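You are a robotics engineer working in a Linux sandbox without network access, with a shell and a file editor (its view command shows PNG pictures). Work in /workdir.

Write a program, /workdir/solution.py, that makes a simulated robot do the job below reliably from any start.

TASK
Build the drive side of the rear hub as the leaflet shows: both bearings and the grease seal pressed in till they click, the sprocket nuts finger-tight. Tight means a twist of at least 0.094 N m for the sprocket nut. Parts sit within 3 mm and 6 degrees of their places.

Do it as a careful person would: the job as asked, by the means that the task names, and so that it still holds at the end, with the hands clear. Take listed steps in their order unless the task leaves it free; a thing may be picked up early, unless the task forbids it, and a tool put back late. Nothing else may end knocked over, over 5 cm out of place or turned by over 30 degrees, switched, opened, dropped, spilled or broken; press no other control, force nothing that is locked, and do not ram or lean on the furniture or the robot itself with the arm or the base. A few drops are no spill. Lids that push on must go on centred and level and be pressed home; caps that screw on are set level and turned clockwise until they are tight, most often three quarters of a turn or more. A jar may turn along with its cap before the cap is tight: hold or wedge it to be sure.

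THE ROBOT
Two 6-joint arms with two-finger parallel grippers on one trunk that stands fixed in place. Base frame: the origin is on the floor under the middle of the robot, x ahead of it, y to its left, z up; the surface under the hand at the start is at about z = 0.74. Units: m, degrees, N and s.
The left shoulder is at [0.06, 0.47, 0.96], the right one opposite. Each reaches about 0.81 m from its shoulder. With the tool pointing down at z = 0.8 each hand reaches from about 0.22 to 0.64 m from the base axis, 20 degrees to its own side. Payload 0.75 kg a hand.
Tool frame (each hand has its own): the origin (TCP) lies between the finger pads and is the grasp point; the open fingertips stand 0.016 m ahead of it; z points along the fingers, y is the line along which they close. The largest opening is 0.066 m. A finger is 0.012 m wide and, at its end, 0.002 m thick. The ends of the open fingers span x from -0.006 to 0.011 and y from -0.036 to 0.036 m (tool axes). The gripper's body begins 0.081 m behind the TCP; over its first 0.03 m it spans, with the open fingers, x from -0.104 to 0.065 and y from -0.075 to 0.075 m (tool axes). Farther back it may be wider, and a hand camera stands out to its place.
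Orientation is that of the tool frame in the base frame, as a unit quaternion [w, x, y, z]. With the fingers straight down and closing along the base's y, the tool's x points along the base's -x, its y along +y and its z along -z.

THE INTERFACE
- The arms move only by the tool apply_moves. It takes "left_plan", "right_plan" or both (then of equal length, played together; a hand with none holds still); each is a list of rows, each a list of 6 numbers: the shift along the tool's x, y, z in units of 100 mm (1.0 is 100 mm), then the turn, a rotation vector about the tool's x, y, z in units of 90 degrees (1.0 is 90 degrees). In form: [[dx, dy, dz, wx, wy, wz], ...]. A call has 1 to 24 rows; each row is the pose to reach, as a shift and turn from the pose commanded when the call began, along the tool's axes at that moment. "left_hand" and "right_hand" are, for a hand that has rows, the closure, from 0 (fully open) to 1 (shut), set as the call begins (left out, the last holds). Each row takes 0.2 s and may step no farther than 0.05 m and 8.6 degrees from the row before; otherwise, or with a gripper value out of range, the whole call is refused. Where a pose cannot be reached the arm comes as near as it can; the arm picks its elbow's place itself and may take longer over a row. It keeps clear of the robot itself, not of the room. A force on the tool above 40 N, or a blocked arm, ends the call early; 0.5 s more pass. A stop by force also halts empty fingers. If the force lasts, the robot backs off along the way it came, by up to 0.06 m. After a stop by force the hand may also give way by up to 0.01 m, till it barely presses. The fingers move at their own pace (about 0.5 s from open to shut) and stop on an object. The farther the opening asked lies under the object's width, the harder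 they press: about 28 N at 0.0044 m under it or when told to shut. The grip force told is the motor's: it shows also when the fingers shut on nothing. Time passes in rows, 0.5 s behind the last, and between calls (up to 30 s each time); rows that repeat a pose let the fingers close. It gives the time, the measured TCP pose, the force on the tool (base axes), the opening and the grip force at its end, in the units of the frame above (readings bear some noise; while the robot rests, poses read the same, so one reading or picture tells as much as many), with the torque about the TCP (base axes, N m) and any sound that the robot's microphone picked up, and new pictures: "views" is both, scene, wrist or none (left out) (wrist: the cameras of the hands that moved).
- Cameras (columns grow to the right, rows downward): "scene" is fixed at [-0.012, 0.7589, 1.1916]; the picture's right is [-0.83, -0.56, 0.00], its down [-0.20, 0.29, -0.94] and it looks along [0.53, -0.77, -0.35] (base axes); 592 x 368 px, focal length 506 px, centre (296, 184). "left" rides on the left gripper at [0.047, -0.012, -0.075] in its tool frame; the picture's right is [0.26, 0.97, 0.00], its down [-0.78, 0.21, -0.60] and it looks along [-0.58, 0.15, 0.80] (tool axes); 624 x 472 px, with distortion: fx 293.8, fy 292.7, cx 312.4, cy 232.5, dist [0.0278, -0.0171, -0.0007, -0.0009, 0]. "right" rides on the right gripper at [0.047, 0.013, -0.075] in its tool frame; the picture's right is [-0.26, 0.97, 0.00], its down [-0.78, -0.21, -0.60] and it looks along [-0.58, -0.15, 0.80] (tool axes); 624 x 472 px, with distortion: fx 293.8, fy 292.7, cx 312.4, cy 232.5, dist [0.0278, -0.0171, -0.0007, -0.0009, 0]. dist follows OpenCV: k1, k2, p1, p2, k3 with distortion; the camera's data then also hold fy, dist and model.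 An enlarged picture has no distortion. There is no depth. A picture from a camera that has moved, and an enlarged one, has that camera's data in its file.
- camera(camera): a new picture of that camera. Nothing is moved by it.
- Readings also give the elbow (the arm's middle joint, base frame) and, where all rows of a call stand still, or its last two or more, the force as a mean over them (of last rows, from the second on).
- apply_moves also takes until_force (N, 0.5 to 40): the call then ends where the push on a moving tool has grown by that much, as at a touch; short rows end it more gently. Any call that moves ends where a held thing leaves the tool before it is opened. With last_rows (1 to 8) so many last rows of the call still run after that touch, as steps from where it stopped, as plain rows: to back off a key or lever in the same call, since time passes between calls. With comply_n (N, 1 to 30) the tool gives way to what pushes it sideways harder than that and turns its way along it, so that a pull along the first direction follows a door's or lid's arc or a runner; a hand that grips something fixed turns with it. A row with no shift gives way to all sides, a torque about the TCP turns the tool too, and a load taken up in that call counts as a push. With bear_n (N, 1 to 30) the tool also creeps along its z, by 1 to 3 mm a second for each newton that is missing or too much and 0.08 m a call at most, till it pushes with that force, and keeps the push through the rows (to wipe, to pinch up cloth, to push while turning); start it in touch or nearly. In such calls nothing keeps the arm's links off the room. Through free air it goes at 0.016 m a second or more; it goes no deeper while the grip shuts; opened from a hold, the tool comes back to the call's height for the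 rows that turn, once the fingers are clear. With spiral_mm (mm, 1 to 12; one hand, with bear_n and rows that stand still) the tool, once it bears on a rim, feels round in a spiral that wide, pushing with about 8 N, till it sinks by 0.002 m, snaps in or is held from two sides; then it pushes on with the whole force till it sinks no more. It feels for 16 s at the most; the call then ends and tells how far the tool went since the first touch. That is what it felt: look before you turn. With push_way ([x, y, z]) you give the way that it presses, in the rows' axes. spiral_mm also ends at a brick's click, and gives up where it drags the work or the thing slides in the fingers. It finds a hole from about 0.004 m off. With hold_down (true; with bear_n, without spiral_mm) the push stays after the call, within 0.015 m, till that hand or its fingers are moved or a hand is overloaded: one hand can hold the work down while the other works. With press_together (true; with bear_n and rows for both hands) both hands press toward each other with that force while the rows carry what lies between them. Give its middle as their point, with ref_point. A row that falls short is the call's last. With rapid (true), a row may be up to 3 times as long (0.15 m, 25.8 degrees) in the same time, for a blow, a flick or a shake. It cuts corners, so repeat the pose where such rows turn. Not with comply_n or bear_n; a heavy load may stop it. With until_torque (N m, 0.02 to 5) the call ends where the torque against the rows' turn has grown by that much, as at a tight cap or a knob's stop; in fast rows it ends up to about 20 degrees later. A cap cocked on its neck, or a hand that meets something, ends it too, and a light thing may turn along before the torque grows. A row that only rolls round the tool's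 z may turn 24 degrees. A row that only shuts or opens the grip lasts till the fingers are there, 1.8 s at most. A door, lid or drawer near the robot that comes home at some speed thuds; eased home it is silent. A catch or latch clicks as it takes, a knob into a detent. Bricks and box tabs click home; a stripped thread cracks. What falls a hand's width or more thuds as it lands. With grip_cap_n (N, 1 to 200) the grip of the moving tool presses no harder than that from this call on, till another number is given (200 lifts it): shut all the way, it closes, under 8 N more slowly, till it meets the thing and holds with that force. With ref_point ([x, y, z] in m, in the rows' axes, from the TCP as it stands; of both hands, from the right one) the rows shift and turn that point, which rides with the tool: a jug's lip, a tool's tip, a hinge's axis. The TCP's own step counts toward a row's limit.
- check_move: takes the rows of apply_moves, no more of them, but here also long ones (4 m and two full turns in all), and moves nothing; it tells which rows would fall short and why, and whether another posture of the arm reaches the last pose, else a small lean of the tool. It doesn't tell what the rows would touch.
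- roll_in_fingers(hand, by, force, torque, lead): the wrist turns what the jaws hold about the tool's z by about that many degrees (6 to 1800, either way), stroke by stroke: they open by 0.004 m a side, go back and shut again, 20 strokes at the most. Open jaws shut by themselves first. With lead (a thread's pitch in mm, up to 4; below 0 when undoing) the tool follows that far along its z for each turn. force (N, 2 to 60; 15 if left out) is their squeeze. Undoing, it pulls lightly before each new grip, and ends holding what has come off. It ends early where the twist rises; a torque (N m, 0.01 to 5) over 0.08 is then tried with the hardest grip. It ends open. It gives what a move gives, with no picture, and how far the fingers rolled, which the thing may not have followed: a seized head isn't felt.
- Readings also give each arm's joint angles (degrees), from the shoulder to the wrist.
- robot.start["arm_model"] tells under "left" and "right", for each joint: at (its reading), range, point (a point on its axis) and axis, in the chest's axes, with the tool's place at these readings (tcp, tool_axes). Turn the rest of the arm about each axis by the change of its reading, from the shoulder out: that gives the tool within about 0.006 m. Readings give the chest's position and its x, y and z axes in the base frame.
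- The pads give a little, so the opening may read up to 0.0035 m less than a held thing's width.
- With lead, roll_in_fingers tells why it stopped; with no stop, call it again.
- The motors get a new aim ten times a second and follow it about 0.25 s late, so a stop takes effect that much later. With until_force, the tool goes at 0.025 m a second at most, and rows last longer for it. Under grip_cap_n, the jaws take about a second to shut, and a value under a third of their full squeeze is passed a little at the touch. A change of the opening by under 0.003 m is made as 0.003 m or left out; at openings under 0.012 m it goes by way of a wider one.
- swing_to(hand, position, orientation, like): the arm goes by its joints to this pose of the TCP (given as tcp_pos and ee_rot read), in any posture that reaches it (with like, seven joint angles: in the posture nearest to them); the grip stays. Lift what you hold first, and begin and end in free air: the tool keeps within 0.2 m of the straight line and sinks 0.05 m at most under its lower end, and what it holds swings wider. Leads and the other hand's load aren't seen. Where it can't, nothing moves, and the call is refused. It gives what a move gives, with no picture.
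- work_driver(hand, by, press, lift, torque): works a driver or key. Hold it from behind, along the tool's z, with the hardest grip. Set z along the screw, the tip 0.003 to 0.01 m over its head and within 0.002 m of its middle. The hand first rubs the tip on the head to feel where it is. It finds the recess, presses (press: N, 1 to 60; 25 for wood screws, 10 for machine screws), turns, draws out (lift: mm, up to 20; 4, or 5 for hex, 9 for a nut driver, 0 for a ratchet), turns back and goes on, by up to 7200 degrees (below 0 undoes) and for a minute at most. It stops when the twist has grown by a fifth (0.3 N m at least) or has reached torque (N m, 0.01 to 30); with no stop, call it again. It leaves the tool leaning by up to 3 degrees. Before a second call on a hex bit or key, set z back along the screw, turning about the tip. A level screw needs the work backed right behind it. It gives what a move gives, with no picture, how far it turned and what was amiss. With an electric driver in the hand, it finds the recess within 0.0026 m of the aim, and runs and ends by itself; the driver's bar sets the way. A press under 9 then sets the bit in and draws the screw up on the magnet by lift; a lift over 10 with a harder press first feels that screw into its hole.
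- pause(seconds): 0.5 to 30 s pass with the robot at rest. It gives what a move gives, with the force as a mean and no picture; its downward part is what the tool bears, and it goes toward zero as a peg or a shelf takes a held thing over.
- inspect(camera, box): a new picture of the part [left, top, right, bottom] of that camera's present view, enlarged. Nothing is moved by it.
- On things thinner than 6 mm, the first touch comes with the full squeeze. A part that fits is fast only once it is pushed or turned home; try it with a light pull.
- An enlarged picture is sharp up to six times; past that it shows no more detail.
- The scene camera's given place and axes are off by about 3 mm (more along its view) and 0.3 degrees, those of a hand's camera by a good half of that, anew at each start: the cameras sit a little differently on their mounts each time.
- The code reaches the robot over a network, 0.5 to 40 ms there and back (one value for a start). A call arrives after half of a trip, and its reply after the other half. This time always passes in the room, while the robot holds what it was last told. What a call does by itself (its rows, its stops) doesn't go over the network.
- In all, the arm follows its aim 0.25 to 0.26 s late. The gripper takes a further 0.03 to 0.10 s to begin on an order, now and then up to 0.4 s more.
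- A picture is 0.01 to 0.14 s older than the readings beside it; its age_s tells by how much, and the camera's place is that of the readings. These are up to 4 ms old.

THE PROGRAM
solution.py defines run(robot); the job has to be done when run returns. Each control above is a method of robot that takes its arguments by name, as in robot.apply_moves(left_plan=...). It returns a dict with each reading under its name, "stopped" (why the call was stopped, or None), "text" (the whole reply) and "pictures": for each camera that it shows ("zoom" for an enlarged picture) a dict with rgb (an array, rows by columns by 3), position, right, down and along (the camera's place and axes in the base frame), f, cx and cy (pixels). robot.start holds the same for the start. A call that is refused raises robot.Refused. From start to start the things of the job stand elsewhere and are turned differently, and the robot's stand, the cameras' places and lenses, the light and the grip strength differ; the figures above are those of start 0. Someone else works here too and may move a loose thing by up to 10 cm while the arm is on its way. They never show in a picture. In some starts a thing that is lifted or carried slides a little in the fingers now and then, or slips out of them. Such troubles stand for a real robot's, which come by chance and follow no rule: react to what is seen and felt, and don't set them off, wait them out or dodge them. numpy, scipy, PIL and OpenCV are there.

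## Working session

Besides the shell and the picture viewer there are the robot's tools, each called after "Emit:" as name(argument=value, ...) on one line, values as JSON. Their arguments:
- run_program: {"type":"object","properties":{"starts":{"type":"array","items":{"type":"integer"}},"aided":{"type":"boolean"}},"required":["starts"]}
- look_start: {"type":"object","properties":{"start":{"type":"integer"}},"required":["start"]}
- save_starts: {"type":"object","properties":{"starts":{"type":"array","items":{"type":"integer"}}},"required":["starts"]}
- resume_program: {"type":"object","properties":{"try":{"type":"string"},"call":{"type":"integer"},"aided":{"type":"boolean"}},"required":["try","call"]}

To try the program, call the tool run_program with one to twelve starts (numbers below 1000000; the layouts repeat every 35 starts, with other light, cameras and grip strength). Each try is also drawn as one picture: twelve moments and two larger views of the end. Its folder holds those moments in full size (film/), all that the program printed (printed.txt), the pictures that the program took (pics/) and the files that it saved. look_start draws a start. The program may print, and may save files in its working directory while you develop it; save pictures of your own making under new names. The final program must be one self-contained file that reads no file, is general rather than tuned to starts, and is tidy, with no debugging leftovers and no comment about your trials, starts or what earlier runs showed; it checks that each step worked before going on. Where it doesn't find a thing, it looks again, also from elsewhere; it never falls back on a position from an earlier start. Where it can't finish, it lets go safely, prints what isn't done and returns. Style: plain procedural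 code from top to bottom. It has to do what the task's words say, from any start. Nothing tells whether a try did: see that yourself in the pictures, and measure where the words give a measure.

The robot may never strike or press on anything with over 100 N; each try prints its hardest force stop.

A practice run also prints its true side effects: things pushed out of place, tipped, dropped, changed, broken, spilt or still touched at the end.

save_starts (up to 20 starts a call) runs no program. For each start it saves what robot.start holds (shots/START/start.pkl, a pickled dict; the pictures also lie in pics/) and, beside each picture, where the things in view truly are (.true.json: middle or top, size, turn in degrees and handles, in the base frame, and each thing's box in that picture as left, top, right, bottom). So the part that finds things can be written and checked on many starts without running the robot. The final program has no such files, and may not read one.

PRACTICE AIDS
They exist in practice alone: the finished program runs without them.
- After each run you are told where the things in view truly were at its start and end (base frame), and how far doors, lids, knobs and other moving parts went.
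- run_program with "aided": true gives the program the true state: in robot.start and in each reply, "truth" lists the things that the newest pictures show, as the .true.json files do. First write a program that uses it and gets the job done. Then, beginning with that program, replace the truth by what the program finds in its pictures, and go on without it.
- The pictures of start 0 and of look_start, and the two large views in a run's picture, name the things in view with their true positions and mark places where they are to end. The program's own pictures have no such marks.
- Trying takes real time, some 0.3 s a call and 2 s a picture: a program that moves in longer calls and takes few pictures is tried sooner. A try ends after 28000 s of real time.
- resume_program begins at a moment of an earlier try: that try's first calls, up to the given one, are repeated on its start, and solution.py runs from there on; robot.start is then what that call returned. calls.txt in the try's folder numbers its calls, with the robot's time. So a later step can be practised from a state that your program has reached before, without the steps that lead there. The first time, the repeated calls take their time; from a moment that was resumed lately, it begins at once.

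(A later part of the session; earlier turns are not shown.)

```bash
cd /workdir; cat src/30_hand_shape.py src/50_arm.py src/60_motion.py
```

```text
# Cross-sections of a finger in the tool's frame: z, least x, most x, inner y, outer y (from the finger's tip).
FINGER = np.array([(16, -3.5, 8.5, 0, 2), (0, -8, 12, 1, 8.5), (-20, -14.5, 16, 3, 16.5), (-36, -20, 20, 4.5, 23),
                   (-43, -23, 26, 5.2, 25), (-52, -25, 28, 6, 26), (-72, -22, 22, 4, 25)]) * MM


def finger_sections(gap):
    """The corners of those cross-sections, by finger, section and corner."""
    return np.array([[[(x, side * (gap / 2 + y), z) for x in (x0, x1) for y in (y0, y1)]
                      for z, x0, x1, y0, y1 in FINGER] for side in (-1, 1)])


def mask_fingers(view, tool, gap):
    view.blind = np.zeros(view.rgb.shape[:2], np.uint8) if view.blind is None else view.blind
    margin = 2 * round(view.focal[0] * 0.008) + 1
    for finger in pixels_of(view, carry(tool, finger_sections(gap))):
        for near, far in zip(finger, finger[1:]):
            hull = cv2.convexHull(np.round(np.clip(np.vstack([near, far]), -9000, 9000)).astype(np.int32))
            cv2.fillConvexPoly(view.blind, hull, 1)
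            cv2.polylines(view.blind, [hull], True, 1, margin)


def hand_balls():
    """Balls (x, y, z, radius) that fill one finger, measured from its tip's inner face, and the hand's body."""
    finger = []
    for z in np.array([16, 13.5, 11, 8, 4, 0, -5, -10, -16, -22, -29, -36, -43, -52, -62, -72]) * MM:
        x0, x1, y0, y1 = (np.interp(-z, -FINGER[:, 0], column) for column in FINGER.T[1:])
        finger += [(x, y, z, max(0.0, -0.04 * z)) for x in np.linspace(x0, x1, 5) for y in (y0, y1)]
    body = [(x, y, z, 13) for x in (-16, 16) for y in np.linspace(-67, 67, 9) for z in (-86, -102)]
    body += [(56, y, -85, 18) for y in (-13, 0, 13)]
    body += [(x, y, z, 14) for x, z in ((-58, -118), (-75, -113), (-92, -108), (-102, -121)) for y in (-14, 0, 14)]
    body += [(0, 0, z, 45) for z in (-135, -170, -205)]
    return np.array(finger), np.array(body) * MM


FINGER_BALLS, BODY_BALLS = hand_balls()


def hand_cloud(gap):
    """The balls of the whole hand, for one opening or an array of them."""
    finger = FINGER_BALLS + np.multiply.outer(gap, [[0, 0.5, 0, 0]])
    return np.concatenate([finger, finger * [1, -1, 1, 1], BODY_BALLS + 0 * finger[..., :1, :]], -2)


# ---------------------------------------------------------------- the arms' geometry
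# An arm has two chains: `told` gives poses as the robot reads them, and `true` gives them in the frame of the
# work, whose origin lies on the tray under the hub's spindle.

HANDS = ("left", "right")
LOW_JOINTS = np.array([-120, -60, 12, -165, 14, -166]) * DEG
HIGH_JOINTS = np.array([120, 78, 150, 165, 121, 166]) * DEG


def links_of(chain, joints):
    """Elbow, wrist, tool pose and joint axes. The joints are waist, shoulder, elbow, forearm, wrist and hand."""
    waist, shoulder, elbow, forearm, wrist, hand = np.moveaxis(joints + chain.offsets, -1, 0)
    plane = chain.axes @ spin(2, waist)
    upper, lower = plane @ spin(1, shoulder), plane @ spin(1, shoulder + elbow)
    rolled = lower @ spin(2, forearm)
    tool = np.zeros(plane.shape[:-2] + (4, 4))
    tool[..., :3, :3] = rolled @ spin(1, wrist) @ spin(2, hand)
    at_elbow = chain.shoulder + chain.lengths[0] * upper[..., 2]
    at_wrist = at_elbow + chain.lengths[1] * lower[..., 2]
    tool[..., :3, 3] = at_wrist + chain.lengths[2] * tool[..., :3, 2]
    tool[..., 3, 3] = 1
    axes = np.stack([plane[..., 2], plane[..., 1], plane[..., 1], lower[..., 2], rolled[..., 1], tool[..., :3, 2]], -2)
    return at_elbow, at_wrist, tool, axes


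def tool_at(chain, joints):
    return links_of(chain, joints)[2]


def jacobian(chain, joints, point=None):
    """Shift (of the TCP or another point of the hand) and turn per turn of each joint."""
    elbow, wrist, tool, axes = links_of(chain, joints)
    pivots = np.array([chain.shoulder, chain.shoulder, elbow, wrist, wrist, wrist])
    return np.c_[np.cross(axes, (tool[:3, 3] if point is None else point) - pivots), axes].T


def joints_for(chain, tools):
    """The joint angles for any array of tool poses; out of reach they leave the joints' ranges."""
    upper, lower, hand = chain.lengths
    reach = (tools[..., :3, 3] - hand * tools[..., :3, 2] - chain.shoulder) @ chain.axes
    waist = np.arctan2(reach[..., 1], reach[..., 0])
    elbow = np.arccos(np.clip(((reach ** 2).sum(-1) - upper ** 2 - lower ** 2) / (2 * upper * lower), -1, 1))
    shoulder = (np.arctan2(np.hypot(reach[..., 0], reach[..., 1]), reach[..., 2])
                - np.arctan2(lower * np.sin(elbow), upper + lower * np.cos(elbow)))
    rest = np.swapaxes(chain.axes @ spin(2, waist) @ spin(1, shoulder + elbow), -1, -2) @ tools[..., :3, :3]
    return np.stack([waist, shoulder, elbow, np.arctan2(rest[..., 1, 2], rest[..., 0, 2]),
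                     np.arccos(np.clip(rest[..., 2, 2], -1, 1)), np.arctan2(rest[..., 2, 1], -rest[..., 2, 0])],
                    -1) - chain.offsets


def joint_margin(joints):
    return np.minimum(joints - LOW_JOINTS, HIGH_JOINTS - joints).min(-1)


def read_pose(reply, hand):
    w, x, y, z = reply[hand + "_ee_rot"]
    return pose_of(reply[hand + "_tcp_pos"], Rotation.from_quat([x, y, z, w]).as_matrix())


def new_arm(start, hand):
    model = start["arm_model"][hand]
    points = np.array(model["point"] + [model["tcp"]])[[1, 3, 5, 7]] + start["chest position"]
    told = SimpleNamespace(axes=np.eye(3), shoulder=points[0], offsets=np.zeros(6),
                           lengths=np.linalg.norm(np.diff(points, axis=0), axis=1))
    joints = joints_for(told, pose_of(points[-1], Rotation.from_matrix(np.array(model["tool_axes"]).T).as_matrix()))
    signs = np.sign((links_of(told, joints)[3] * np.delete(model["axis"], 2, 0)).sum(1))
    return SimpleNamespace(hand=hand, told=told, true=SimpleNamespace(**vars(told)), signs=signs,
                           zeros=joints - signs * np.delete(model["at"], 2) * DEG)


def read_joints(arm, reply):
    """The joint angles, refined by the finer reading of the tool's pose."""
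    joints = arm.zeros + arm.signs * np.delete(reply[arm.hand + "_joint angles"], 2) * DEG
    weights = np.r_[np.ones(3) / (0.1 * MM), np.ones(3) / (0.05 * DEG)]
    slopes = jacobian(arm.told, joints) * weights[:, None]
    miss = step_between(tool_at(arm.told, joints), read_pose(reply, arm.hand)) * weights
    return joints + np.linalg.solve(slopes.T @ slopes + np.eye(6) / (0.035 * DEG) ** 2, slopes.T @ miss)


# ---------------------------------------------------------------- moving a soft arm

WIDEST = 66 * MM
STIFFNESS = np.array([0.75, 4.6, 3.96, 0.18, 0.65, 0.18]) / DEG
LEAST_STEP = np.array([0.1, 0.25, 0.3, 0.35, 0.27, 0.2]) * DEG
cell = SimpleNamespace()


def command(name, **arguments):
    reply = getattr(cell.robot, name)(**arguments)
    take_readings(reply)
    return reply


def take_readings(reply):
    for arm in cell.arms:
        arm.joints, arm.read_mount = read_joints(arm, reply), None
        arm.gap = reply[arm.hand + "_finger_gap"]
        arm.wrench = np.r_[reply[arm.hand + "_wrist_force"], reply[arm.hand + "_wrist_torque"]]
        if reply["stopped"] and arm.hand in reply["stopped"]:
            arm.aim, arm.astray = read_pose(reply, arm.hand), True
    cell.clicks += any(line.startswith("heard") and ("snap" in line or "click" in line)
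                       for line in reply["text"].splitlines())


def tool_of(arm, joints=None):
    """Where the tool truly is at these readings of the joints."""
    return tool_at(arm.true, arm.joints if joints is None else joints)


def dead_band(arm, joints):
    """Middle and half width of the band in which each joint rests off its aim, from its sag and its friction."""
    elbow, wrist, tool, _ = links_of(arm.told, joints)
    load = -0.9 * sum(jacobian(arm.told, joints, point)[2] * (np.arange(6) < count) for point, count in (
        ((arm.told.shoulder + elbow) / 2, 2), ((elbow + wrist) / 2, 3), (wrist + 0.08 * tool[:3, 2], 6)))
    middle = np.array([0, 1.55, 0.9, 9.8, 1.3, 0]) * load * DEG
    if arm.held:
        weight = KINDS[arm.held.kind].mass * 9.81
        middle -= weight * jacobian(arm.told, joints, (tool @ arm.grasp)[:3, 3])[2] / STIFFNESS
    return middle + arm.bias, np.array([0.16, 0.2 + 0.75 * abs(load[1]), 0.36, 0.17, 0.19, 0.15]) * DEG


def spaced(arm, corners, pace):
    """Joint angles along a path, about `pace` apart at the tool; the first corner is left out."""
    path = []
    for start, end in zip(corners, corners[1:]):
        tools = tool_at(arm.told, start + np.linspace(0, 1, 9)[:, None] * (end - start))
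        steps = np.array([step_between(a, b) for a, b in zip(tools, tools[1:])]) * 8
        count = math.ceil(max(np.linalg.norm(steps[:, :3], axis=1).max() / pace, 1e-3,
                              np.linalg.norm(steps[:, 3:], axis=1).max() / (7.8 * DEG)))
        path += [start + (end - start) * (k + 1) / count for k in range(count)]
    return path


def play(arm, aims, **options):
    """Send joint aims as rows, rounded as the robot rounds them, which keeps its aim known. Tells whether they all
    ran. A warning that the held part is gone doesn't end the move, as a soft part also sets it off."""
    aims, warnings = list(aims), 0
    while aims:
        aims = spaced(arm, [joints_for(arm.told, arm.aim)] + aims, 46 * MM)
        part, aims, rows = np.array(aims[:24]), aims[24:], []
        for step in inverse(arm.aim) @ tool_at(arm.told, part):
            twist = np.round(turn_vector(step[:3, :3]) / (90 * DEG), 3)
            rotation = turn(twist * 90 * DEG)
            shift = np.round((step[:3, 3] + arm.told.lengths[2] * (rotation[:, 2] - step[:3, 2])) * 10, 3)
            rows.append(shift.tolist() + twist.tolist())
        arm.aim = arm.aim @ pose_of(shift / 10, rotation)
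        reply = command("apply_moves", views="none", **{arm.hand + "_plan": rows}, **options)
        if reply["stopped"]:
            warnings += 1
            if "left the tool" not in reply["stopped"] or warnings > 3:
                return False
            cell.mishaps.append(carry(tool_of(arm), TIP))
            aims = list(part[effort(arm, part + dead_band(arm, arm.joints)[0]).argmin():]) + aims
    return True


def follow(arm, path, free=True, load=0.0, **options):
    """Take the joints along a path of readings, leading each through its dead band and by the give that a load
    (joint torques) causes. In free air, learn where the bands lie."""
    aims, previous = [], arm.joints
    lead = joints_for(arm.told, arm.aim) - arm.joints + dead_band(arm, arm.joints)[0]
    for joints in path:
        middle, half = dead_band(arm, joints)
        way = (joints - previous) / (0.03 * DEG)
        lead = np.clip(lead, -half, half)
        lead = lead + np.minimum(np.abs(way), 1) * (np.sign(way) * half - lead)
        aims.append(joints - middle + lead + load / STIFFNESS)
        before, previous = previous, joints
    done = play(arm, aims, **options)
    if done and free:
        middle, half = dead_band(arm, arm.joints)
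        lag, moved = arm.joints - joints_for(arm.told, arm.aim) - middle, arm.joints - before
        slid = (np.abs(moved) > 0.4 * LEAST_STEP) & ((len(path) == 1) | (moved * way > 0) & (np.abs(way) > 1))
        arm.bias = arm.bias + 0.45 * (lag - np.where(slid, -np.sign(moved) * half, np.clip(lag, -half, half)))
    return done


def miss_of(arm, goal, point):
    tool = tool_of(arm)
    return np.r_[carry(goal, point) - carry(tool, point), turn_vector(goal[:3, :3] @ tool[:3, :3].T)]


def correction(arm, goal, point):
    """Joint steps that mend a small miss. A joint sticks and then jumps, so as few as will do are used."""
    weights = 1 / np.r_[0.4 * MM, 0.4 * MM, 0.8 * MM, [0.6 * DEG] * 3]
    slopes = jacobian(arm.true, arm.joints, carry(tool_of(arm), point)) * weights[:, None]
    miss, choices = miss_of(arm, goal, point) * weights, []
    for used in itertools.product((0, 1), repeat=6):
        chosen = slopes * used
        step = np.linalg.solve(chosen.T @ chosen + np.eye(6) / (2 * DEG) ** 2, chosen.T @ miss)
        step = np.sign(step) * np.maximum(np.abs(step), 0.8 * LEAST_STEP) * used
        choices.append((((miss - slopes @ step) ** 2).sum() + ((0.35 * chosen * LEAST_STEP) ** 2).sum(), step))
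    return min(choices, key=lambda choice: choice[0])[1]


def settle(arm, goal, point=(0, 0, 0.012), aside=0.7 * MM, along=1.2 * MM, tries=8):
    """Close in on a pose until a point of the tool is within `aside` across and `along` in height."""
    for attempt in range(tries + 1):
        miss, slack = miss_of(arm, goal, point), 1 + 0.06 * attempt
        if np.hypot(*miss[:2]) < aside * slack and abs(miss[2]) < along * slack and np.linalg.norm(miss[3:]) < 1.5 * DEG:
            return True
        joints = np.clip(arm.joints + correction(arm, goal, point), LOW_JOINTS - 3 * DEG, HIGH_JOINTS + 3 * DEG)
        if attempt == tries or not follow(arm, [joints]):
            return False


def within_reach(arm, tool):
    """Joint readings for a pose, drawn in toward the shoulder if the arm is too short."""
    upper, lower, hand = arm.true.lengths
    reach = tool[:3, 3] - hand * tool[:3, 2] - arm.true.shoulder
    longest = upper ** 2 + lower ** 2 + 2 * upper * lower * math.cos(LOW_JOINTS[2] + arm.true.offsets[2])
    excess = max(0.0, math.hypot(*reach[:2]) - math.sqrt(longest - reach[2] ** 2))
    return np.clip(joints_for(arm.true, shifted(tool, -excess * heading(bearing_of(reach)))), LOW_JOINTS, HIGH_JOINTS)


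def slide(arm, goal, pace=20 * MM, free=True, **options):
    """Move the tool in a straight line."""
    start = tool_of(arm)
    step = step_between(start, goal)
    count = math.ceil(max(np.linalg.norm(step[:3]) / pace, np.linalg.norm(step[3:]) / (7 * DEG), 1e-3))
    path = [within_reach(arm, nudged(start, step * (k + 1) / count)) for k in range(count)]
    return follow(arm, path, free, **options)


def open_to(arm, gap):
    return {arm.hand + "_hand": float(np.clip(1 - gap / WIDEST, 0, 1))}


def grip(arm, gap, force=200):
    """Set the opening. With a capped force the jaws are slow, and get more time."""
    options = {arm.hand + "_plan": [[0] * 6], **open_to(arm, gap)}
    for _ in range(1 if force == 200 else 3):
        command("apply_moves", views="none", grip_cap_n=force, **options)


def room_for(arm, joints, balls, bodies, enough=12 * MM, floor=True):
    """The clearance of the forearm and of balls that ride on the tool, for an array of joint readings."""
    elbow, wrist, tools, _ = links_of(arm.true, joints)
    forearm = wrist[:, None] + np.array([0.15, 0.3, 0.45, 0.6])[:, None] * (elbow - wrist)[:, None]
    clouds = np.concatenate([balls[..., :3] @ np.swapaxes(tools[:, :3, :3], 1, 2) + tools[:, None, :3, 3], forearm], 1)
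    radii = np.r_[balls.reshape((-1,) + balls.shape[-2:])[0, :, 3], [38 * MM] * 4]
    room = clearance(clouds, radii, bodies, enough)
    return np.minimum(room, (clouds[..., 2] - radii - floor_under(clouds, 1 * MM)).min(1)) if floor else room


def moving_balls(arm):
    balls = hand_cloud(arm.gap)
    if arm.held:
        points = carry(arm.grasp, KINDS[arm.held.kind].skin)
        balls = np.vstack([balls, np.c_[points, np.zeros(len(points))]])
    return balls


def raised(arm, joints, balls, level):
    tool = tool_of(arm, joints)
    rise = level - (carry(tool, balls[:, :3])[:, 2] - balls[:, 3]).min()
    return within_reach(arm, shifted(tool, UP * rise)) if rise > 0 else joints


def travel(arm, goal, **options):
    """Take the arm to these joint readings over everything in between."""
    arm.parked = False
    balls, bodies = moving_balls(arm), obstacles(arm.held)
    needed = min(20 * MM, room_for(arm, np.array([arm.joints, goal]), balls, bodies, 20 * MM).min()) - 1 * MM
    straight = [arm.joints] + spaced(arm, [arm.joints, goal], 40 * MM)
    for level in TABLE + np.array([0, 50, 80, 120, 150, 180, 210, 240]) * MM:
        corners = [arm.joints] + [raised(arm, joints, balls, level) for joints in straight] + [goal]
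        corners = [joints for k, joints in enumerate(corners) if k == 0 or np.any(joints != corners[k - 1])]
        path = np.array(spaced(arm, corners, 15 * MM) + [goal])
        away = np.minimum(*(np.linalg.norm((tool_of(arm, path) - tool_of(arm, end))[:, :3, 3], axis=1)
                            for end in (arm.joints, goal)))
        if np.all(room_for(arm, path, balls, bodies, 20 * MM) > np.minimum(needed + 0.2 * away, 19 * MM)):
            break
    arm.bias = arm.bias * (arm.astray or np.abs(goal - arm.joints).max() < 20 * DEG)
    return follow(arm, spaced(arm, corners, 42 * MM) + [goal], **options)


def park(arm):
    """Fold the arm away on its own side; a swing there also makes its aim known again."""
    joints = np.array([-8 * np.sign(arm.told.shoulder[1]), -8, 95, 0, 85, np.clip(arm.joints[5] / DEG, -150, 150)]) * DEG
    travel(arm, joints)
    arm.parked = True
    if arm.astray:
        tool = tool_at(arm.told, joints)
        position, (x, y, z, w) = np.round(tool[:3, 3], 3), np.round(Rotation.from_matrix(tool[:3, :3]).as_quat(), 3)
        command("swing_to", hand=arm.hand, position=position.tolist(), orientation=[float(v) for v in (w, x, y, z)])
        arm.aim = pose_of(position, Rotation.from_quat([x, y, z, w]).as_matrix())
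        arm.bias, arm.astray = np.zeros(6), False


def take_turn(arm):
    for other in cell.arms:
        if other is not arm and not other.parked:
            park(other)
```

```bash
cd /workdir; cat src/40_vision.py src/70_looking.py
```

```text
# ---------------------------------------------------------------- pictures and the fitting of outlines

def view_of(picture):
    """A picture with its optics; `pose` is the camera's (x right, y down, z along) in the base frame."""
    axes = Rotation.from_matrix(np.array([picture["right"], picture["down"], picture["along"]]).T).as_matrix()
    rgb = np.asarray(picture["rgb"])
    return SimpleNamespace(rgb=rgb, tone=np.sqrt(rgb.astype(np.float32) / 255 + 0.01), fields={}, blind=None,
                           pose=pose_of(picture["position"], axes), size=np.array(rgb.shape[1::-1]),
                           focal=np.array([picture["f"], picture.get("fy", picture["f"])], float),
                           centre=np.array([picture["cx"], picture["cy"]], float) - PIXEL_MIDDLE,
                           lens=np.array(picture.get("dist", np.zeros(5)), float))


PIXEL_MIDDLE = 0.5


def pixels_of(view, points):
    """Pixels of points in the base frame; those behind the camera land far outside of the picture."""
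    local = (np.asarray(points) - view.pose[:3, 3]) @ view.pose[:3, :3]
    flat = np.clip(local[..., :2] / np.maximum(local[..., 2:], 1e-4), -50, 50)
    if view.lens.any():
        k1, k2, p1, p2 = view.lens[:4]
        x, y = flat[..., :1], flat[..., 1:]
        rr = np.minimum(x * x + y * y, 2.5)
        flat = flat * (1 + k1 * rr + k2 * rr * rr) + np.concatenate(
            [2 * p1 * x * y + p2 * (rr + 2 * x * x), p1 * (rr + 2 * y * y) + 2 * p2 * x * y], -1)
    return flat * view.focal + view.centre


def rays_of(view, pixels):
    flat = (np.asarray(pixels, float).reshape(-1, 2) - view.centre) / view.focal
    if view.lens.any():
        flat = cv2.undistortPoints(flat[:, None], np.eye(3), view.lens)[:, 0]
    return unit(np.c_[flat, np.ones(len(flat))]) @ view.pose[:3, :3].T


def on_level(view, pixels, height):
    rays = rays_of(view, pixels)
    return view.pose[:3, 3] + rays * (height - view.pose[2, 3]) / np.minimum(rays[:, 2:], -1e-3)


def sample(image, pixels):
    pixels = np.asarray(pixels, np.float32)
    flat = pixels.reshape(-1, 2)
    padded = np.vstack([flat, np.zeros((-len(flat) % 512 + 512, 2), np.float32)]).reshape(-1, 512, 2)
    values = cv2.remap(image, padded, None, cv2.INTER_LINEAR, borderMode=cv2.BORDER_REPLICATE)
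    return values.reshape((-1,) + image.shape[2:])[:len(flat)].reshape(pixels.shape[:-1] + image.shape[2:])


def in_sight(view, pixels):
    inside = np.all((pixels > 3) & (pixels < view.size - 4), -1)
    if view.blind is not None:
        at = np.clip(pixels, 0, view.size - 1).astype(int)
        inside &= view.blind[at[..., 1], at[..., 0]] == 0
    return inside


def edge_field(view, blur):
    """Per pixel the direction of the edge there as a doubled angle, of a length near 1 on clear edges."""
    if blur not in view.fields:
        smooth = cv2.GaussianBlur(view.tone, (0, 0), 0.8)
        gx, gy = (cv2.Sobel(smooth, cv2.CV_32F, *order, scale=1 / 8) for order in ((1, 0), (0, 1)))
        power = (gx * gx + gy * gy).mean(2)
        floor = max(12 * float(np.quantile(power[::4, ::4], 0.3)), 0.006 ** 2)
        field = np.dstack([(gx * gx - gy * gy).mean(2), (2 * gx * gy).mean(2)]) / (power + floor)[..., None]
        view.fields[blur] = cv2.GaussianBlur(field, (0, 0), blur) if blur else field
    return view.fields[blur]


def outline(view, solids, pose, screens=(), most=700):
    """Points (in the body's frame) and directions of the edges of a body that a view should show."""
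    eye = carry(inverse(pose), view.pose[:3, 3])
    points, tangents, outward = map(np.vstack, zip(*[edges for solid in solids for edges in edges_of(solid, eye)]))
    keep = np.flatnonzero(in_sight(view, pixels_of(view, carry(pose, points))))
    keep = keep[np.linspace(0, len(keep) - 1, min(len(keep), 3 * most)).astype(int)]
    probes = points + 0.15 * MM * outward
    keep = keep[~hidden_by(solids, probes[keep], eye)]
    for others, their_pose in screens:
        relative = inverse(their_pose) @ pose
        keep = keep[~hidden_by(others, carry(relative, probes[keep]), carry(relative, eye))]
    return points[keep], tangents[keep]


def drawn(view, points, tangents, pose):
    """Pixels of outline points and the unit normals to the outline there."""
    pixels = pixels_of(view, carry(pose, points))
    along = unit(pixels_of(view, carry(pose, points + 0.05 * MM * tangents)) - pixels)
    return pixels, along[:, ::-1] * [1, -1]


def agreement(view, pixels, normals, blur=0):
    """Per outline point, how well the picture has an edge of that direction there (-1 to 1)."""
    doubled = np.stack([normals[..., 0] ** 2 - normals[..., 1] ** 2, 2 * normals[..., 0] * normals[..., 1]], -1)
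    return (sample(edge_field(view, blur), pixels) * doubled).sum(-1) * in_sight(view, pixels)


def best_shift(view, pixels, normals, reach):
    """The shift in the picture, up to `reach` pixels, that lays an outline best on the edges."""
    every = max(1, len(pixels) // 250)
    pixels, normals = pixels[::every], normals[::every]
    stride = max(1.0, reach / 16)
    steps = np.arange(-reach, reach + 0.1, stride)
    shifts = np.stack(np.meshgrid(steps, steps), -1).reshape(-1, 2)
    scores = agreement(view, pixels + shifts[:, None], normals, 1 if stride < 2 else 2).mean(1)
    return shifts[scores.argmax()]


def edges_across(view, pixels, normals, reach):
    """Offsets along each normal of the picture's edges within `reach` pixels, and their weights."""
    offsets = np.arange(-reach - 2, reach + 2.1, 0.5)
    line = pixels[:, None] + offsets[:, None] * normals[:, None]
    side = normals[:, None, ::-1] * [1, -1]
    tones = sum(sample(view.tone, line + k * side) for k in (-1, 0, 1)) / 3
    slope = np.linalg.norm(tones[:, 3:] - tones[:, :-3] + tones[:, 2:-1] - tones[:, 1:-2], axis=2)
    before, here, after = slope[:, :-2], slope[:, 1:-1], slope[:, 2:]
    where = offsets[2:-3] + 0.25 + 0.25 * (after - before) / np.maximum(2 * here - before - after, 1e-9)
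    peak = (here > before) & (here >= after)
    where = np.where(peak, where, 0)
    clarity = agreement(view, pixels[:, None] + where[..., None] * normals[:, None], normals[:, None])
    return where, peak * np.clip(clarity, 0, 1) ** 2 * np.minimum(here / 0.12, 1) ** 0.5


def pixel_slopes(view, points, normals, origin):
    """How far outline points move along their normals per shift and turn (about origin) of the body."""
    base = pixels_of(view, points)
    slopes = np.stack([((pixels_of(view, points + 1e-5 * axis) - base) * normals).sum(1) / 1e-5
                       for axis in np.eye(3)], 1)
    return np.c_[slopes, np.cross(points - origin, slopes)]


def firmness(shift, tilt, axes=ORIGIN[:3, :3], pivot=(0, 0, 0)):
    """The information matrix of a pose known to these standard deviations, along the given axes and about a
    pivot that lies so far from its origin."""
    both = lever(pivot).T @ np.kron(np.eye(2), axes)
    return both @ np.diag(1 / np.r_[np.ones(3) * shift, np.ones(3) * tilt] ** 2) @ both.T


def fit(views, solids, pose, firm, screens=(), search=0, reaches=(7, 4, 3), expected=None):
    """Lay a body's outline on the edges of the views, held to the expected pose with the information `firm`.
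    The result has the pose, the share of the outline that met an edge, its count and its information."""
    expected = pose if expected is None else expected
    result = SimpleNamespace(pose=pose, share=0.0, count=0, firm=np.zeros((6, 6)))
    if search:
        view = views[0]
        pixels, normals = drawn(view, *outline(view, solids, pose, screens), pose)
        if len(pixels) < 12:
            return result
        shift = best_shift(view, pixels, normals, search)
        points = carry(pose, outline(view, solids, pose, screens)[0])
        slopes = pixel_slopes(view, points, normals, pose[:3, 3])
        pose = nudged(pose, np.linalg.solve(slopes.T @ slopes + 0.05 * firm, slopes.T @ (normals @ shift)))
    for reach in reaches:
        slopes, where, weight = [], [], []
        for view in views:
            points, tangents = outline(view, solids, pose, screens)
            if len(points):
                pixels, normals = drawn(view, points, tangents, pose)
                slopes.append(pixel_slopes(view, carry(pose, points), normals, pose[:3, 3]))
                for store, values in zip((where, weight), edges_across(view, pixels, normals, reach)):
                    store.append(values)
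        if sum(map(len, slopes)) < 12:
            return result
        slopes, where, weight = np.vstack(slopes), np.vstack(where), np.vstack(weight)
        trust = min(1.0, 60 / len(slopes))
        step, pull = np.zeros(6), step_between(pose, expected)
        for width in np.geomspace(reach / 2.2, max(0.7, reach / 6), 8):
            miss = where - (slopes @ step)[:, None]
            vote = weight * np.exp(-0.5 * (miss / width) ** 2)
            vote /= vote.sum(1, keepdims=True) + 0.15
            seen = slopes.T * vote.sum(1) @ slopes * trust / width ** 2
            step = np.linalg.solve(seen + firm, slopes.T @ (vote * where).sum(1) * trust / width ** 2 + firm @ pull)
        pose = nudged(pose, step)
        met = (weight * (np.abs(where - (slopes @ step)[:, None]) < 1.3)).max(1) > 0.1
        result = SimpleNamespace(pose=pose, share=float(met.mean()), count=len(met), firm=seen)
    return result


def best_fit(view, solids, poses, firm_for, screens=(), search=12, tries=3):
    """The best of the fits that start from the most promising of many poses."""
    scores, steps = [], np.linspace(-search, search, 2 * min(6, math.ceil(search / 3)) + 1)
    shifts = np.stack(np.meshgrid(steps, steps), -1).reshape(-1, 1, 2)
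    for pose in poses:
        points, tangents = outline(view, solids, pose, most=70)
        if len(points) < 12:
            scores.append(-1.0)
        else:
            pixels, normals = drawn(view, points, tangents, pose)
            scores.append(agreement(view, pixels + shifts, normals, 2 if search < 25 else 3).mean(1).max())
    fits = [fit([view], solids, poses[k], firm_for(poses[k]), screens, search, (9, 6, 4, 3))
            for k in np.argsort(scores)[:-tries - 1:-1]]
    return max(fits, key=lambda found: found.share)


# ---------------------------------------------------------------- looking, and learning the arms' errors from the hub

def look(arm, centre=None, radius=0.0):
    """A picture from the hand's camera, enlarged on a ball if one is given; its pose is corrected. The places
    that later pictures give, against that of the first since a reading, show how the arm has crept."""
    optics, share = arm.optics, 1.0
    if centre is not None:
        optics.pose = tool_of(arm) @ arm.mount
        rim = pixels_of(optics, centre + radius * np.vstack([optics.pose[:3, :2].T, -optics.pose[:3, :2].T]))
        share = np.clip((np.ptp(rim, axis=0) / optics.size).max(), 1 / 6, 1)
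    if share > 0.9:
        view = view_of(cell.robot.camera(camera=arm.hand)["pictures"][arm.hand])
    else:
        half = optics.size / 2 * share
        middle = np.clip((rim.min(0) + rim.max(0)) / 2, half, optics.size - half)
        box = [round(v) for v in np.r_[middle - half, middle + half]]
        view = view_of(cell.robot.inspect(camera=arm.hand, box=box)["pictures"]["zoom"])
    if arm.read_mount is None:
        arm.read_mount = inverse(tool_at(arm.told, arm.joints)) @ view.pose
    arm.joints = joints_for(arm.told, view.pose @ inverse(arm.read_mount))
    view.arm, view.gap, view.joints = arm, arm.gap, arm.joints
    place_view(view)
    mask_fingers(view, view.tool, arm.gap)
    return view


def place_view(view):
    view.tool = tool_of(view.arm, view.joints)
    view.pose = view.tool @ view.arm.mount


def viewpoints(arm, target, distances, spot=-16 * DEG):
    """Joint readings that show a point in the part of the picture that the fingers leave free, the angle of
    each line of sight from the vertical, and its length."""
    azimuth, slant, roll, distance = (grid.ravel() for grid in np.meshgrid(
        np.arange(0, 360, 20) * DEG, np.arange(0, 61, 10) * DEG, np.arange(0, 360, 20) * DEG, distances))
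    sight = spin(2, azimuth) @ spin(1, math.pi - slant) @ spin(2, roll)
    cameras = np.tile(np.eye(4), (len(sight), 1, 1))
    cameras[:, :3, :3] = sight @ turn([spot, 0, 0])
    cameras[:, :3, 3] = target - sight[:, :, 2] * distance[:, None]
    tools = cameras @ inverse(arm.mount)
    joints = joints_for(arm.true, tools)
    good = (joint_margin(joints) > 3 * DEG) & (tools[:, 2, 2] < -0.5)
    return joints[good], slant[good], distance[good]


def effort(arm, joints):
    """About how long the way to these joint readings is, in metres at the tool."""
    return np.abs((joints - arm.joints) * [0.6, 0.6, 0.4, 0.33, 0.33, 0.33]).max(-1)


def first_clear(arm, joints, cost, needed):
    """The cheapest of these joint readings at which the hand is clear of everything, or None."""
    order = np.argsort(cost)
    for batch in np.array_split(order, len(order) // 40 + 1):
        if len(batch):
            clear = room_for(arm, joints[batch], moving_balls(arm), obstacles(arm.held), needed) >= needed
            if clear.any():
                return joints[batch[clear.argmax()]]
    return None


def look_down_on(arm, target, distance, slant=0.0):
    """Bring the camera over a point. Tells whether a place for it was found."""
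    take_turn(arm)
    joints, slants, distances = viewpoints(arm, target, distance * np.array([1, 1.15, 1.3, 1.5]))
    goal = first_clear(arm, joints, 3 * np.abs(slants - slant) + 6 * distances + 0.6 * effort(arm, joints), 60 * MM)
    return goal is not None and travel(arm, goal)


def wobble_at(view, point):
    """The covariance, about a point, of what the readings leave unknown of a camera's pose."""
    away = lever(point - view.tool[:3, 3] + view.arm.true.lengths[2] * view.tool[:3, 2])
    return away @ np.linalg.inv(firmness(0.4 * MM, 0.12 * DEG)) @ away.T


def take_sighting(view, found):
    """Note where a view showed the hub and its tray, and work out anew the errors of that arm and its camera."""
    arm, chain = view.arm, view.arm.true
    firm = np.linalg.inv(4 * np.linalg.inv(found.firm + firmness(0.1, 1.0)) + wobble_at(view, found.pose[:3, 3]))
    arm.sightings.append((view.joints, inverse(view.pose) @ found.pose, firm))
    spread = np.r_[[0.3] * 3, np.array([0.3, 0.3, 20, 1e-3, 1, 1, 3, 2, 4]) * DEG, [1.8 * MM] * 3, [0.2 * DEG] * 3]
    for _ in range(3):
        normal = np.diag(1 / spread ** 2)
        pull = -normal @ np.r_[0, 0, 0, turn_vector(turn_onto(UP, chain.axes[:, 2]))[:2], 0, chain.offsets,
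                               step_between(arm.told_mount, arm.mount)]
        for joints, seen, firm in arm.sightings:
            tool = tool_of(arm, joints)
            camera = tool @ arm.mount
            hub = camera @ seen
            slopes = np.hstack([lever(hub[:3, 3] - chain.shoulder), jacobian(chain, joints, hub[:3, 3]),
                                lever(hub[:3, 3] - camera[:3, 3]) @ np.kron(np.eye(2), tool[:3, :3])])
            miss = step_between(ORIGIN, hub)
            weight = firm / max(1.0, miss @ firm @ miss / 25) ** 0.5
            normal += slopes.T @ weight @ slopes
            pull -= slopes.T @ weight @ miss
        step = np.linalg.solve(normal, pull)
        chain.shoulder, chain.axes = chain.shoulder + step[:3], turn(step[3:6]) @ chain.axes
        chain.offsets, arm.mount = chain.offsets + step[6:12], nudged(arm.mount, step[12:])
    place_view(view)


def search_hub(view):
    """The best fit of the hub anywhere on the table in a picture."""
    best, where = -1.0, ORIGIN
    steps = np.arange(-48, 49, 6) * MM
    shifts = np.stack(np.meshgrid(steps, steps, [0]), -1).reshape(-1, 3)
    for x, y in itertools.product(np.arange(-0.2, 0.21, 0.1), np.arange(-0.4, 0.41, 0.1)):
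        pose = pose_of((x, y, 0))
        points, tangents = outline(view, HUB, pose, most=200)
        if len(points) > 60:
            normals = drawn(view, points, tangents, pose)[1]
            scores = agreement(view, pixels_of(view, carry(pose, points) + shifts[:, None]), normals, 2).mean(1)
            if scores.max() * min(1, len(points) / 200) > best:
                best, where = scores.max() * min(1, len(points) / 200), shifted(pose, shifts[scores.argmax()])
    return fit([view], HUB, where, firmness(0.02, 4 * DEG), search=10, reaches=(9, 7, 5, 3, 3))


def find_hub(arm):
    """Look over the table from several places until the hub shows."""
    for x, y in ((0, 0), (0, -0.18), (0, 0.18), (0.1, 0), (-0.1, -0.08)):
        if look_down_on(arm, np.array([x, y, 0]), 0.4):
            view = look(arm)
            found = search_hub(view)
            if found.share > 0.55 and found.count > 200:
                for other in cell.arms:
                    if other is not arm and not other.sightings:
                        other.true.shoulder = other.true.shoulder - found.pose[:3, 3] * [1, 1, 0]
                take_sighting(view, found)
                return True
    return False


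def calibrate(arm):
    """See the hub from postures that differ as much as they can."""
    top = UP * 60 * MM
    joints, slant, distance = viewpoints(arm, top, [0.22, 0.27, 0.33, 0.4])
    scale, visited, doubt = np.array([3, 3, 1.5, 1, 1.5, 0.5]), [arm.joints], 12 * MM
    for _ in range(7):
        novelty = np.min([np.linalg.norm((joints - seen) * scale, axis=1) for seen in visited], 0)
        goal = first_clear(arm, joints, 8 * distance + 0.7 * effort(arm, joints) - np.minimum(novelty, 2), 45 * MM)
        if goal is None:
            break
        visited.append(goal)
        travel(arm, goal)
        view = look(arm, top, 85 * MM + doubt)
        found = fit([view], HUB, ORIGIN, firmness(doubt, doubt * 5), search=view.focal[0] * doubt * 10,
                    reaches=(12, 7, 4, 3))
        if found.share > 0.5 and found.count > 150:
            take_sighting(view, found)
            doubt = max(4 * MM, 0.7 * doubt)
    return len(arm.sightings) >= 4


def set_up(robot):
    cell.robot, cell.clicks, cell.mishaps = robot, 0, []
    cell.hub = SimpleNamespace(kind="hub", pose=ORIGIN, placed=True)
    cell.things = [cell.hub]
    cell.arms = [new_arm(robot.start, hand) for hand in HANDS]
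    take_readings(robot.start)
    for arm in cell.arms:
        arm.true.shoulder = arm.told.shoulder - [0.53, 0.05, 0.74 - TABLE]
        arm.aim, arm.astray, arm.parked = tool_at(arm.told, arm.joints), True, False
        arm.bias, arm.held, arm.sightings = np.zeros(6), None, []
        arm.optics = view_of(robot.start["pictures"][arm.hand])
        arm.mount = arm.told_mount = inverse(arm.aim) @ arm.optics.pose
```

```bash
cd /workdir; cat src/75_planning.py src/90_job.py
```

```text
# ---------------------------------------------------------------- choosing an arm, a grip and places to regrip

TIP = np.array([2.5, 0, 16]) * MM
TOES = TIP + np.array([[-6, 0, 0], [6, 0, 0]]) * MM
SLACK = 8 * MM
REGRIP = 5.0


def pinches(width, toes, bites=(6,), middle=(0, 0), across=90, tilts=range(-60, 61, 3), cost=0.0, frame=ORIGIN):
    """Grips as (tool pose in the part's frame, width, cost). The jaws close along the bearing `across`, their
    lowest corner is at a height in `toes`, and their tips reach `bites` past the middle; the first of each is best."""
    grips = []
    for tilt, roll, toe, bite in itertools.product(tilts, (0, 180), toes, bites):
        axes = spin(2, (across - 90) * DEG) @ spin(1, (180 - tilt) * DEG) @ spin(2, roll * DEG)
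        anchor = TIP - UP * bite * MM
        place = np.r_[np.array(middle) * MM, toe * MM - ((TOES - anchor) @ axes[2]).min()]
        grips.append((frame @ pose_of(place - axes @ anchor, axes), width * MM,
                      cost + 0.5 * toes.index(toe) + 0.5 * bites.index(bite)))
    return grips


def upside_down(kind):
    return pose_of(UP * KINDS[kind].height, np.diag([-1.0, 1, -1]))


def grips_for(kind):
    level, steep = range(0, 61, 3), range(0, 91, 3)
    if kind == "tube":
        return pinches(19.5, (32, 17), (6, 3.5), tilts=steep)
    if kind in ("hub bearing", "carrier bearing", "seal"):
        return pinches(2 * KINDS[kind].radius / MM, (2.8,) if kind == "seal" else (4.8,), (6.5,), tilts=level)
    if kind == "collar":
        return pinches(24, (9.5, 3), (6, 3.5), tilts=steep)
    if kind == "O-ring":
        rolled = [pose_of(np.array([-25, 0, 1.5]) * MM, spin(1, -roll * DEG)) for roll in (20, 25, 30, 35)]
        return (pinches(4, (1,), (3,), middle=(0, 25), tilts=range(-45, 46, 3), cost=1)
                + sum((pinches(4, (-0.6,), (0,), across=0, tilts=[0], frame=frame) for frame in rolled), []))
    if kind == "sleeve":
        return (pinches(16.6, (4.2,), (6, 3), tilts=steep)
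                + pinches(23, (-3.5,), (3,), tilts=steep, cost=1, frame=upside_down(kind)))
    if kind == "nut":
        return (pinches(13, (2.6,), (5, 2.5), tilts=steep)
                + pinches(16.3, (-4.5,), (4, 2.5), tilts=steep, cost=1, frame=upside_down(kind)))
    if kind == "carrier":
        return sum((pinches(53.8, (24,), (7,), across=across, tilts=level) for across in range(0, 90, 10)), [])
    if kind == "sprocket":
        return sum((pinches(44.5, (1.5,), (3.5,), 50 * heading(k * 360 / 34 * DEG)[:2], k * 360 / 34)
                    for k in range(17)), [])
    return sum((pinches(27.5, (11, 3), middle=(0.2, side * 8), across=0) for side in (-1, 1)), [])


def prepare_grips():
    for name in set(KINDS) - {"hub", "driver"}:
        kind = KINDS[name]
        kind.grips, kind.widths, kind.costs = map(np.array, zip(*grips_for(name)))
        count = kind.folds or 24
        turns = [pose_of(rotation=spin(2, k * 2 * math.pi / count)) for k in range(count)]
        kind.turns = np.array(turns + [upside_down(name) @ each for each in turns if kind.flips])


def posture_cost(arm, tools, widths):
    """How awkward each tool pose is for an arm; infinite if out of reach or down on the table."""
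    cost = np.full(tools.shape[:-2], np.inf)
    fair = tools[..., 2, 2] < -0.4
    tools, widths = tools[fair], np.broadcast_to(widths, fair.shape)[fair]
    joints = joints_for(arm.true, tools)
    toes = np.vstack([TOES, TOES]) + np.multiply.outer(widths / 2 + SLACK / 2 + 2 * MM, np.outer([1, 1, -1, -1], [0, 1, 0]))
    toes = toes @ np.swapaxes(tools[:, :3, :3], 1, 2) + tools[:, None, :3, 3]
    body = (tools[:, 2, :3] @ BODY_BALLS[:, :3].T + tools[:, 2, 3:] - BODY_BALLS[:, 3]).min(1)
    margin = joint_margin(joints)
    good = (margin > 4 * DEG) & (body > TABLE + 2 * MM) & ((toes[..., 2] - floor_under(toes, 1 * MM)).min(1) > 0.8 * MM)
    sight = tools[:, 2, :3] @ unit(TIP - arm.mount[:3, 3])
    awkward = (1.5 * (1 - tools[:, 2, 2] ** 2) + 1.5 * (1 - sight ** 2) + 4 * tools[:, 2, 1] ** 2
               + np.maximum(0, 1 - margin / (14 * DEG)) + 3 * np.maximum(0, 1 - (joints[:, 2] - 16 * DEG) / (36 * DEG)) ** 2)
    cost[fair] = np.where(good, awkward, np.inf)
    return cost


def site_of(thing, pose, drop=0.0):
    """A pose in which a part can rest, with the cost of each arm, turn of the part and grip there. It may be let
    go up to `drop` above it."""
    kind = KINDS[thing.kind]
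    tools = pose @ kind.turns[:, None] @ kind.grips
    cost = np.stack([posture_cost(arm, tools, kind.widths) for arm in cell.arms])
    return SimpleNamespace(pose=pose, drop=drop, cost=cost, checked=np.isinf(cost), rise=np.zeros(cost.shape, np.float32))


def way_up(tool):
    """The way in which open jaws leave a part: as near to upward as their faces allow."""
    return unit(UP - tool[..., :3, 1] * tool[..., 2:3, 1])


def check_site(thing, site, side, turns, grips):
    """Find out how low the open hand can go there, and raise the costs by how tight it is."""
    kind, arm = KINDS[thing.kind], cell.arms[side]
    tools, balls = site.pose @ kind.turns[turns] @ kind.grips[grips], hand_cloud(kind.widths[grips] + SLACK)
    roomy = balls + np.multiply.outer(np.minimum(0.12 * (TIP[2] - balls[..., 2]), 10 * MM), [0, 0, 0, 1])
    others = obstacles(thing)

    def room(which, rise, cloud, bodies, floor=True):
        moved = tools[which].copy()
        moved[:, :3, 3] += (UP if site.drop else way_up(moved)) * np.reshape(rise, (-1, 1))
        joints = joints_for(arm.true, moved)
        return np.where(joint_margin(joints) > 2 * DEG, room_for(arm, joints, cloud[which], bodies, 3 * MM, floor), -1)

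    rise = np.full(len(tools), np.inf)
    left = np.flatnonzero(room(slice(None), 0, balls, [(kind.solids, site.pose)]) > 0.8 * MM)
    for height in np.arange(0, site.drop + 0.1 * MM, 2 * MM):
        if len(left):
            clear = room(left, height, balls, others) > 1.2 * MM
            rise[left[clear]], left = height, left[~clear]
    extra, fair = rise * 100, np.flatnonzero(np.isfinite(rise))
    for height in (9 * MM, 20 * MM, 35 * MM, 55 * MM):
        if len(fair):
            clear = room(fair, rise[fair] + height, balls, others) > 1.2 * MM
            extra[fair[~clear]], fair = np.inf, fair[clear]
    if len(fair):
        extra[fair] += 0.3 * np.maximum(0, 3 - room(fair, rise[fair], roomy, others, floor=False) / MM)
    site.cost[side, turns, grips] += extra
    site.rise[side, turns, grips], site.checked[side, turns, grips] = rise, True


def cheapest_way(thing, start, goals, relays):
    """The moves (arm's side, grip, site from, site to) that bring a part to one of its goals, and their cost."""
    kind, sites = KINDS[thing.kind], [start] + relays + goals
    least = np.array([site.cost.min(1) for site in sites]) + kind.costs / 2
    while True:
        to_go = [np.where(np.arange(len(sites)) > len(relays), 0.0, np.inf)]
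        for _ in range(4 if relays else 1):
            onward = (least + to_go[-1][:, None, None]).min(0)
            to_go.append(np.minimum(to_go[-1], (least + onward).min((1, 2)) + REGRIP))
        if np.isinf(to_go[-1][0]):
            return [], np.inf
        moves, here, sure = [], 0, True
        for rest in to_go[-2::-1]:
            if here <= len(relays):
                totals = least[here] + least + rest[:, None, None]
                there, side, grip = np.unravel_index(totals.argmin(), totals.shape)
                moves.append((side, grip, sites[here], sites[there]))
                for end, other in ((here, there), (there, here)):
                    site = sites[end]
                    hope = np.where(site.checked[side], np.inf, site.cost[side] + least[other, side] + kind.costs / 2)
                    if np.isfinite(hope[site.cost[side, :, grip].argmin(), grip]):
                        best = np.argsort(hope, axis=None)[:min(40, np.isfinite(hope).sum())]
                        check_site(thing, site, side, *np.unravel_index(best, hope.shape))
                        least[end], sure = site.cost.min(1) + kind.costs / 2, False
                here = there
        if sure:
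            return moves, to_go[-1][0]


def rested(kind, rotation, spot):
    """The pose of a part that is turned so and touches the tray or the table with its middle over a spot."""
    pose = pose_of(np.r_[spot[:2], 0], rotation) @ pose_of(-UP * kind.height / 2)
    points = carry(pose, kind.skin)
    return shifted(pose, -UP * (points[:, 2] - floor_under(points)).min())


def free_spots(thing, count):
    """Places on the tray with room for a part, far from each other and best near to both arms."""
    kind = KINDS[thing.kind]
    (x0, y0), (x1, y1) = SLAB[0].corners.min(0) + kind.reach + 8 * MM, SLAB[0].corners.max(0) - kind.reach - 8 * MM
    spots = np.stack(np.meshgrid(np.arange(x0, x1, 10 * MM), np.arange(y0, y1, 10 * MM), [0.0]), -1).reshape(-1, 3)
    column = np.array([3, 12, 21, 50])[:, None] * MM * UP
    room = np.full(len(spots), 0.1)
    for solids, pose in obstacles(thing):
        for solid in solids:
            near = np.linalg.norm(spots - carry(pose, solid.points).mean(0), axis=1) < 0.25
            points = carry(inverse(pose), (spots[near, None] + column).reshape(-1, 3))
            room[near] = np.minimum(room[near], distance_to(solid, points).reshape(-1, len(column)).min(1))
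    room -= kind.radius
    farthest = np.max([np.linalg.norm(spots - arm.true.shoulder, axis=1) for arm in cell.arms], 0)
    worth, chosen = np.where(room > 5 * MM, 3 * np.minimum(room, 30 * MM) - farthest, -np.inf), []
    while len(chosen) < count and np.isfinite(worth.max()):
        chosen.append(spots[worth.argmax()])
        worth[np.linalg.norm(spots - chosen[-1], axis=1) < 45 * MM] = -np.inf
    return chosen


def relays_for(thing):
    kind = KINDS[thing.kind]
    yaws = np.arange(0, 360 / kind.folds, 20) * DEG if kind.folds else [0.0]
    return [site_of(thing, rested(kind, spin(2, yaw), spot)) for spot in free_spots(thing, 10) for yaw in yaws]


# ---------------------------------------------------------------- the job, as the leaflet shows it

def seat_of(kind, base, height, over, entry, drop, twist=7.0, proud=1.8, press=None):
    """Heights are in mm over the tray: of the part's foot at its place, of what it passes over on its way there, and
    of the entry at which it starts to fit closely. It is let go up to `drop` above its place."""
    return SimpleNamespace(kind=kind, base=base, height=height * MM, over=over * MM, entry=entry * MM, drop=drop * MM,
                           twist=twist * DEG, proud=proud * MM, press=press)


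CARRIER_HEIGHT = 68.8
SEATS = ([seat_of("tube", "hub", 26.5, 129, 129, 36),
          seat_of("hub bearing", "hub", 74, 129, 129, 14, proud=3, press=27 * MM)]
         + [seat_of("rubber", "hub", 61, 84, 84, 16, twist=2)] * 4
         + [seat_of("O-ring", "hub", 80, 129, 88, 8, twist=0, proud=1.5),
            seat_of("sleeve", "hub", 86, 129, 129, 4),
            seat_of("carrier", "hub", CARRIER_HEIGHT, 129, 81, 2, twist=2),
            seat_of("carrier bearing", "carrier", 88.5, 129, 107.5, 21, proud=3, press=24 * MM),
            seat_of("seal", "carrier", 100.5, 129, 107.5, 9, proud=3, press=32 * MM),
            seat_of("collar", "hub", 100.5, 129, 129, 8),
            seat_of("sprocket", "carrier", 90.4, 129, 108.8, 20, twist=1.5)])


def base_of(seat):
    return next(thing for thing in cell.things if thing.kind == seat.base and thing.placed)


def places_for(seat):
    """The free places for a part, in the frame of its base."""
    base = base_of(seat)
    height = seat.height - (CARRIER_HEIGHT * MM if seat.base == "carrier" else 0.0)
    radius = {"rubber": 44 * MM, "nut": 50 * MM}.get(seat.kind, 0.0)
    count = 4 if radius else 2 if seat.kind == "sprocket" else 1
    places = [pose_of(radius * heading(k * 90 * DEG) + UP * height, spin(2, k * 90 * DEG)) for k in range(count)]
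    taken = [thing.pose[:2, 3] for thing in cell.things if thing.placed and thing.kind == seat.kind]
    return [place for place in places if all(np.hypot(*((base.pose @ place)[:2, 3] - at)) > 15 * MM for at in taken)]


def goals_for(thing, seat):
    """The sites at which a part may be let go. A rubber may go in outer side up, which brings its pocket in reach."""
    base, kind, goals = base_of(seat), KINDS[thing.kind], []
    for place in places_for(seat):
        for roll, rise in ((0, 0), (8, 15), (15, 19), (22, 23), (29, 28), (35, 31)) if seat.kind == "rubber" else ((0, 0),):
            edge = np.array([14 * MM, 0, 0])
            pose = base.pose @ place @ pose_of(edge + UP * rise * MM, spin(1, -roll * DEG)) @ pose_of(-edge)
            site = site_of(thing, pose, 6 * MM if roll else seat.drop)
            site.cost += roll / 8
            site.place = place
            goals.append(site)
    return goals


def way_for(thing, seat):
    """The moves that bring a part to its seat, by way of the tray if they must, and their cost."""
    start, goals = site_of(thing, thing.pose), goals_for(thing, seat)
    moves, cost = cheapest_way(thing, start, goals, [])
    return (moves, cost) if cost < REGRIP + 5 else cheapest_way(thing, start, goals, relays_for(thing))


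def move_part(thing, seat, move):
    """Make a move with a part. Returns the arm and the place if that brought it to its seat."""
    kind, base = KINDS[thing.kind], base_of(seat)
    side, number, here, there = move
    arm, before, after = cell.arms[side], here.cost[side, :, number].argmin(), there.cost[side, :, number].argmin()
    goal = there.pose @ kind.turns[after]
    print('==', thing.kind, arm.hand, np.round(goal[:3, 3] / MM), 'cost', round(here.cost[side, before, number], 1), round(there.cost[side, after, number], 1), 'tilt', round(angle_between((goal @ kind.grips[number])[:3, 2], -UP) / DEG), 'roll', round(angle_between(there.pose[:3, 2], UP) / DEG), 'rise', round(there.rise[side, after, number] / MM))
    thing.pose = thing.pose @ kind.turns[before]
    assert pick_up(arm, thing, number)
    if not hasattr(there, "place"):
        assert put_on_tray(arm, goal)
        return None
    assert set_down(arm, base, inverse(base.pose) @ goal, seat, there.rise[side, after, number] - 1.5 * MM)
    return arm, there.place


def fit_part(seat):
    loose = [thing for thing in cell.things if thing.kind == seat.kind and not thing.placed]
    while True:
        (moves, _), thing = min(((way_for(each, seat), each) for each in loose), key=lambda choice: choice[0][1])
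        done, loose = move_part(thing, seat, moves[0]), [thing]
        if done:
            break
    arm, place = done
    base = base_of(seat)
    thing.placed = push_home(arm, thing, base, place, seat)
    if thing.placed and seat.kind != "carrier":
        thing.pose = base.pose @ place
    return thing.placed
```

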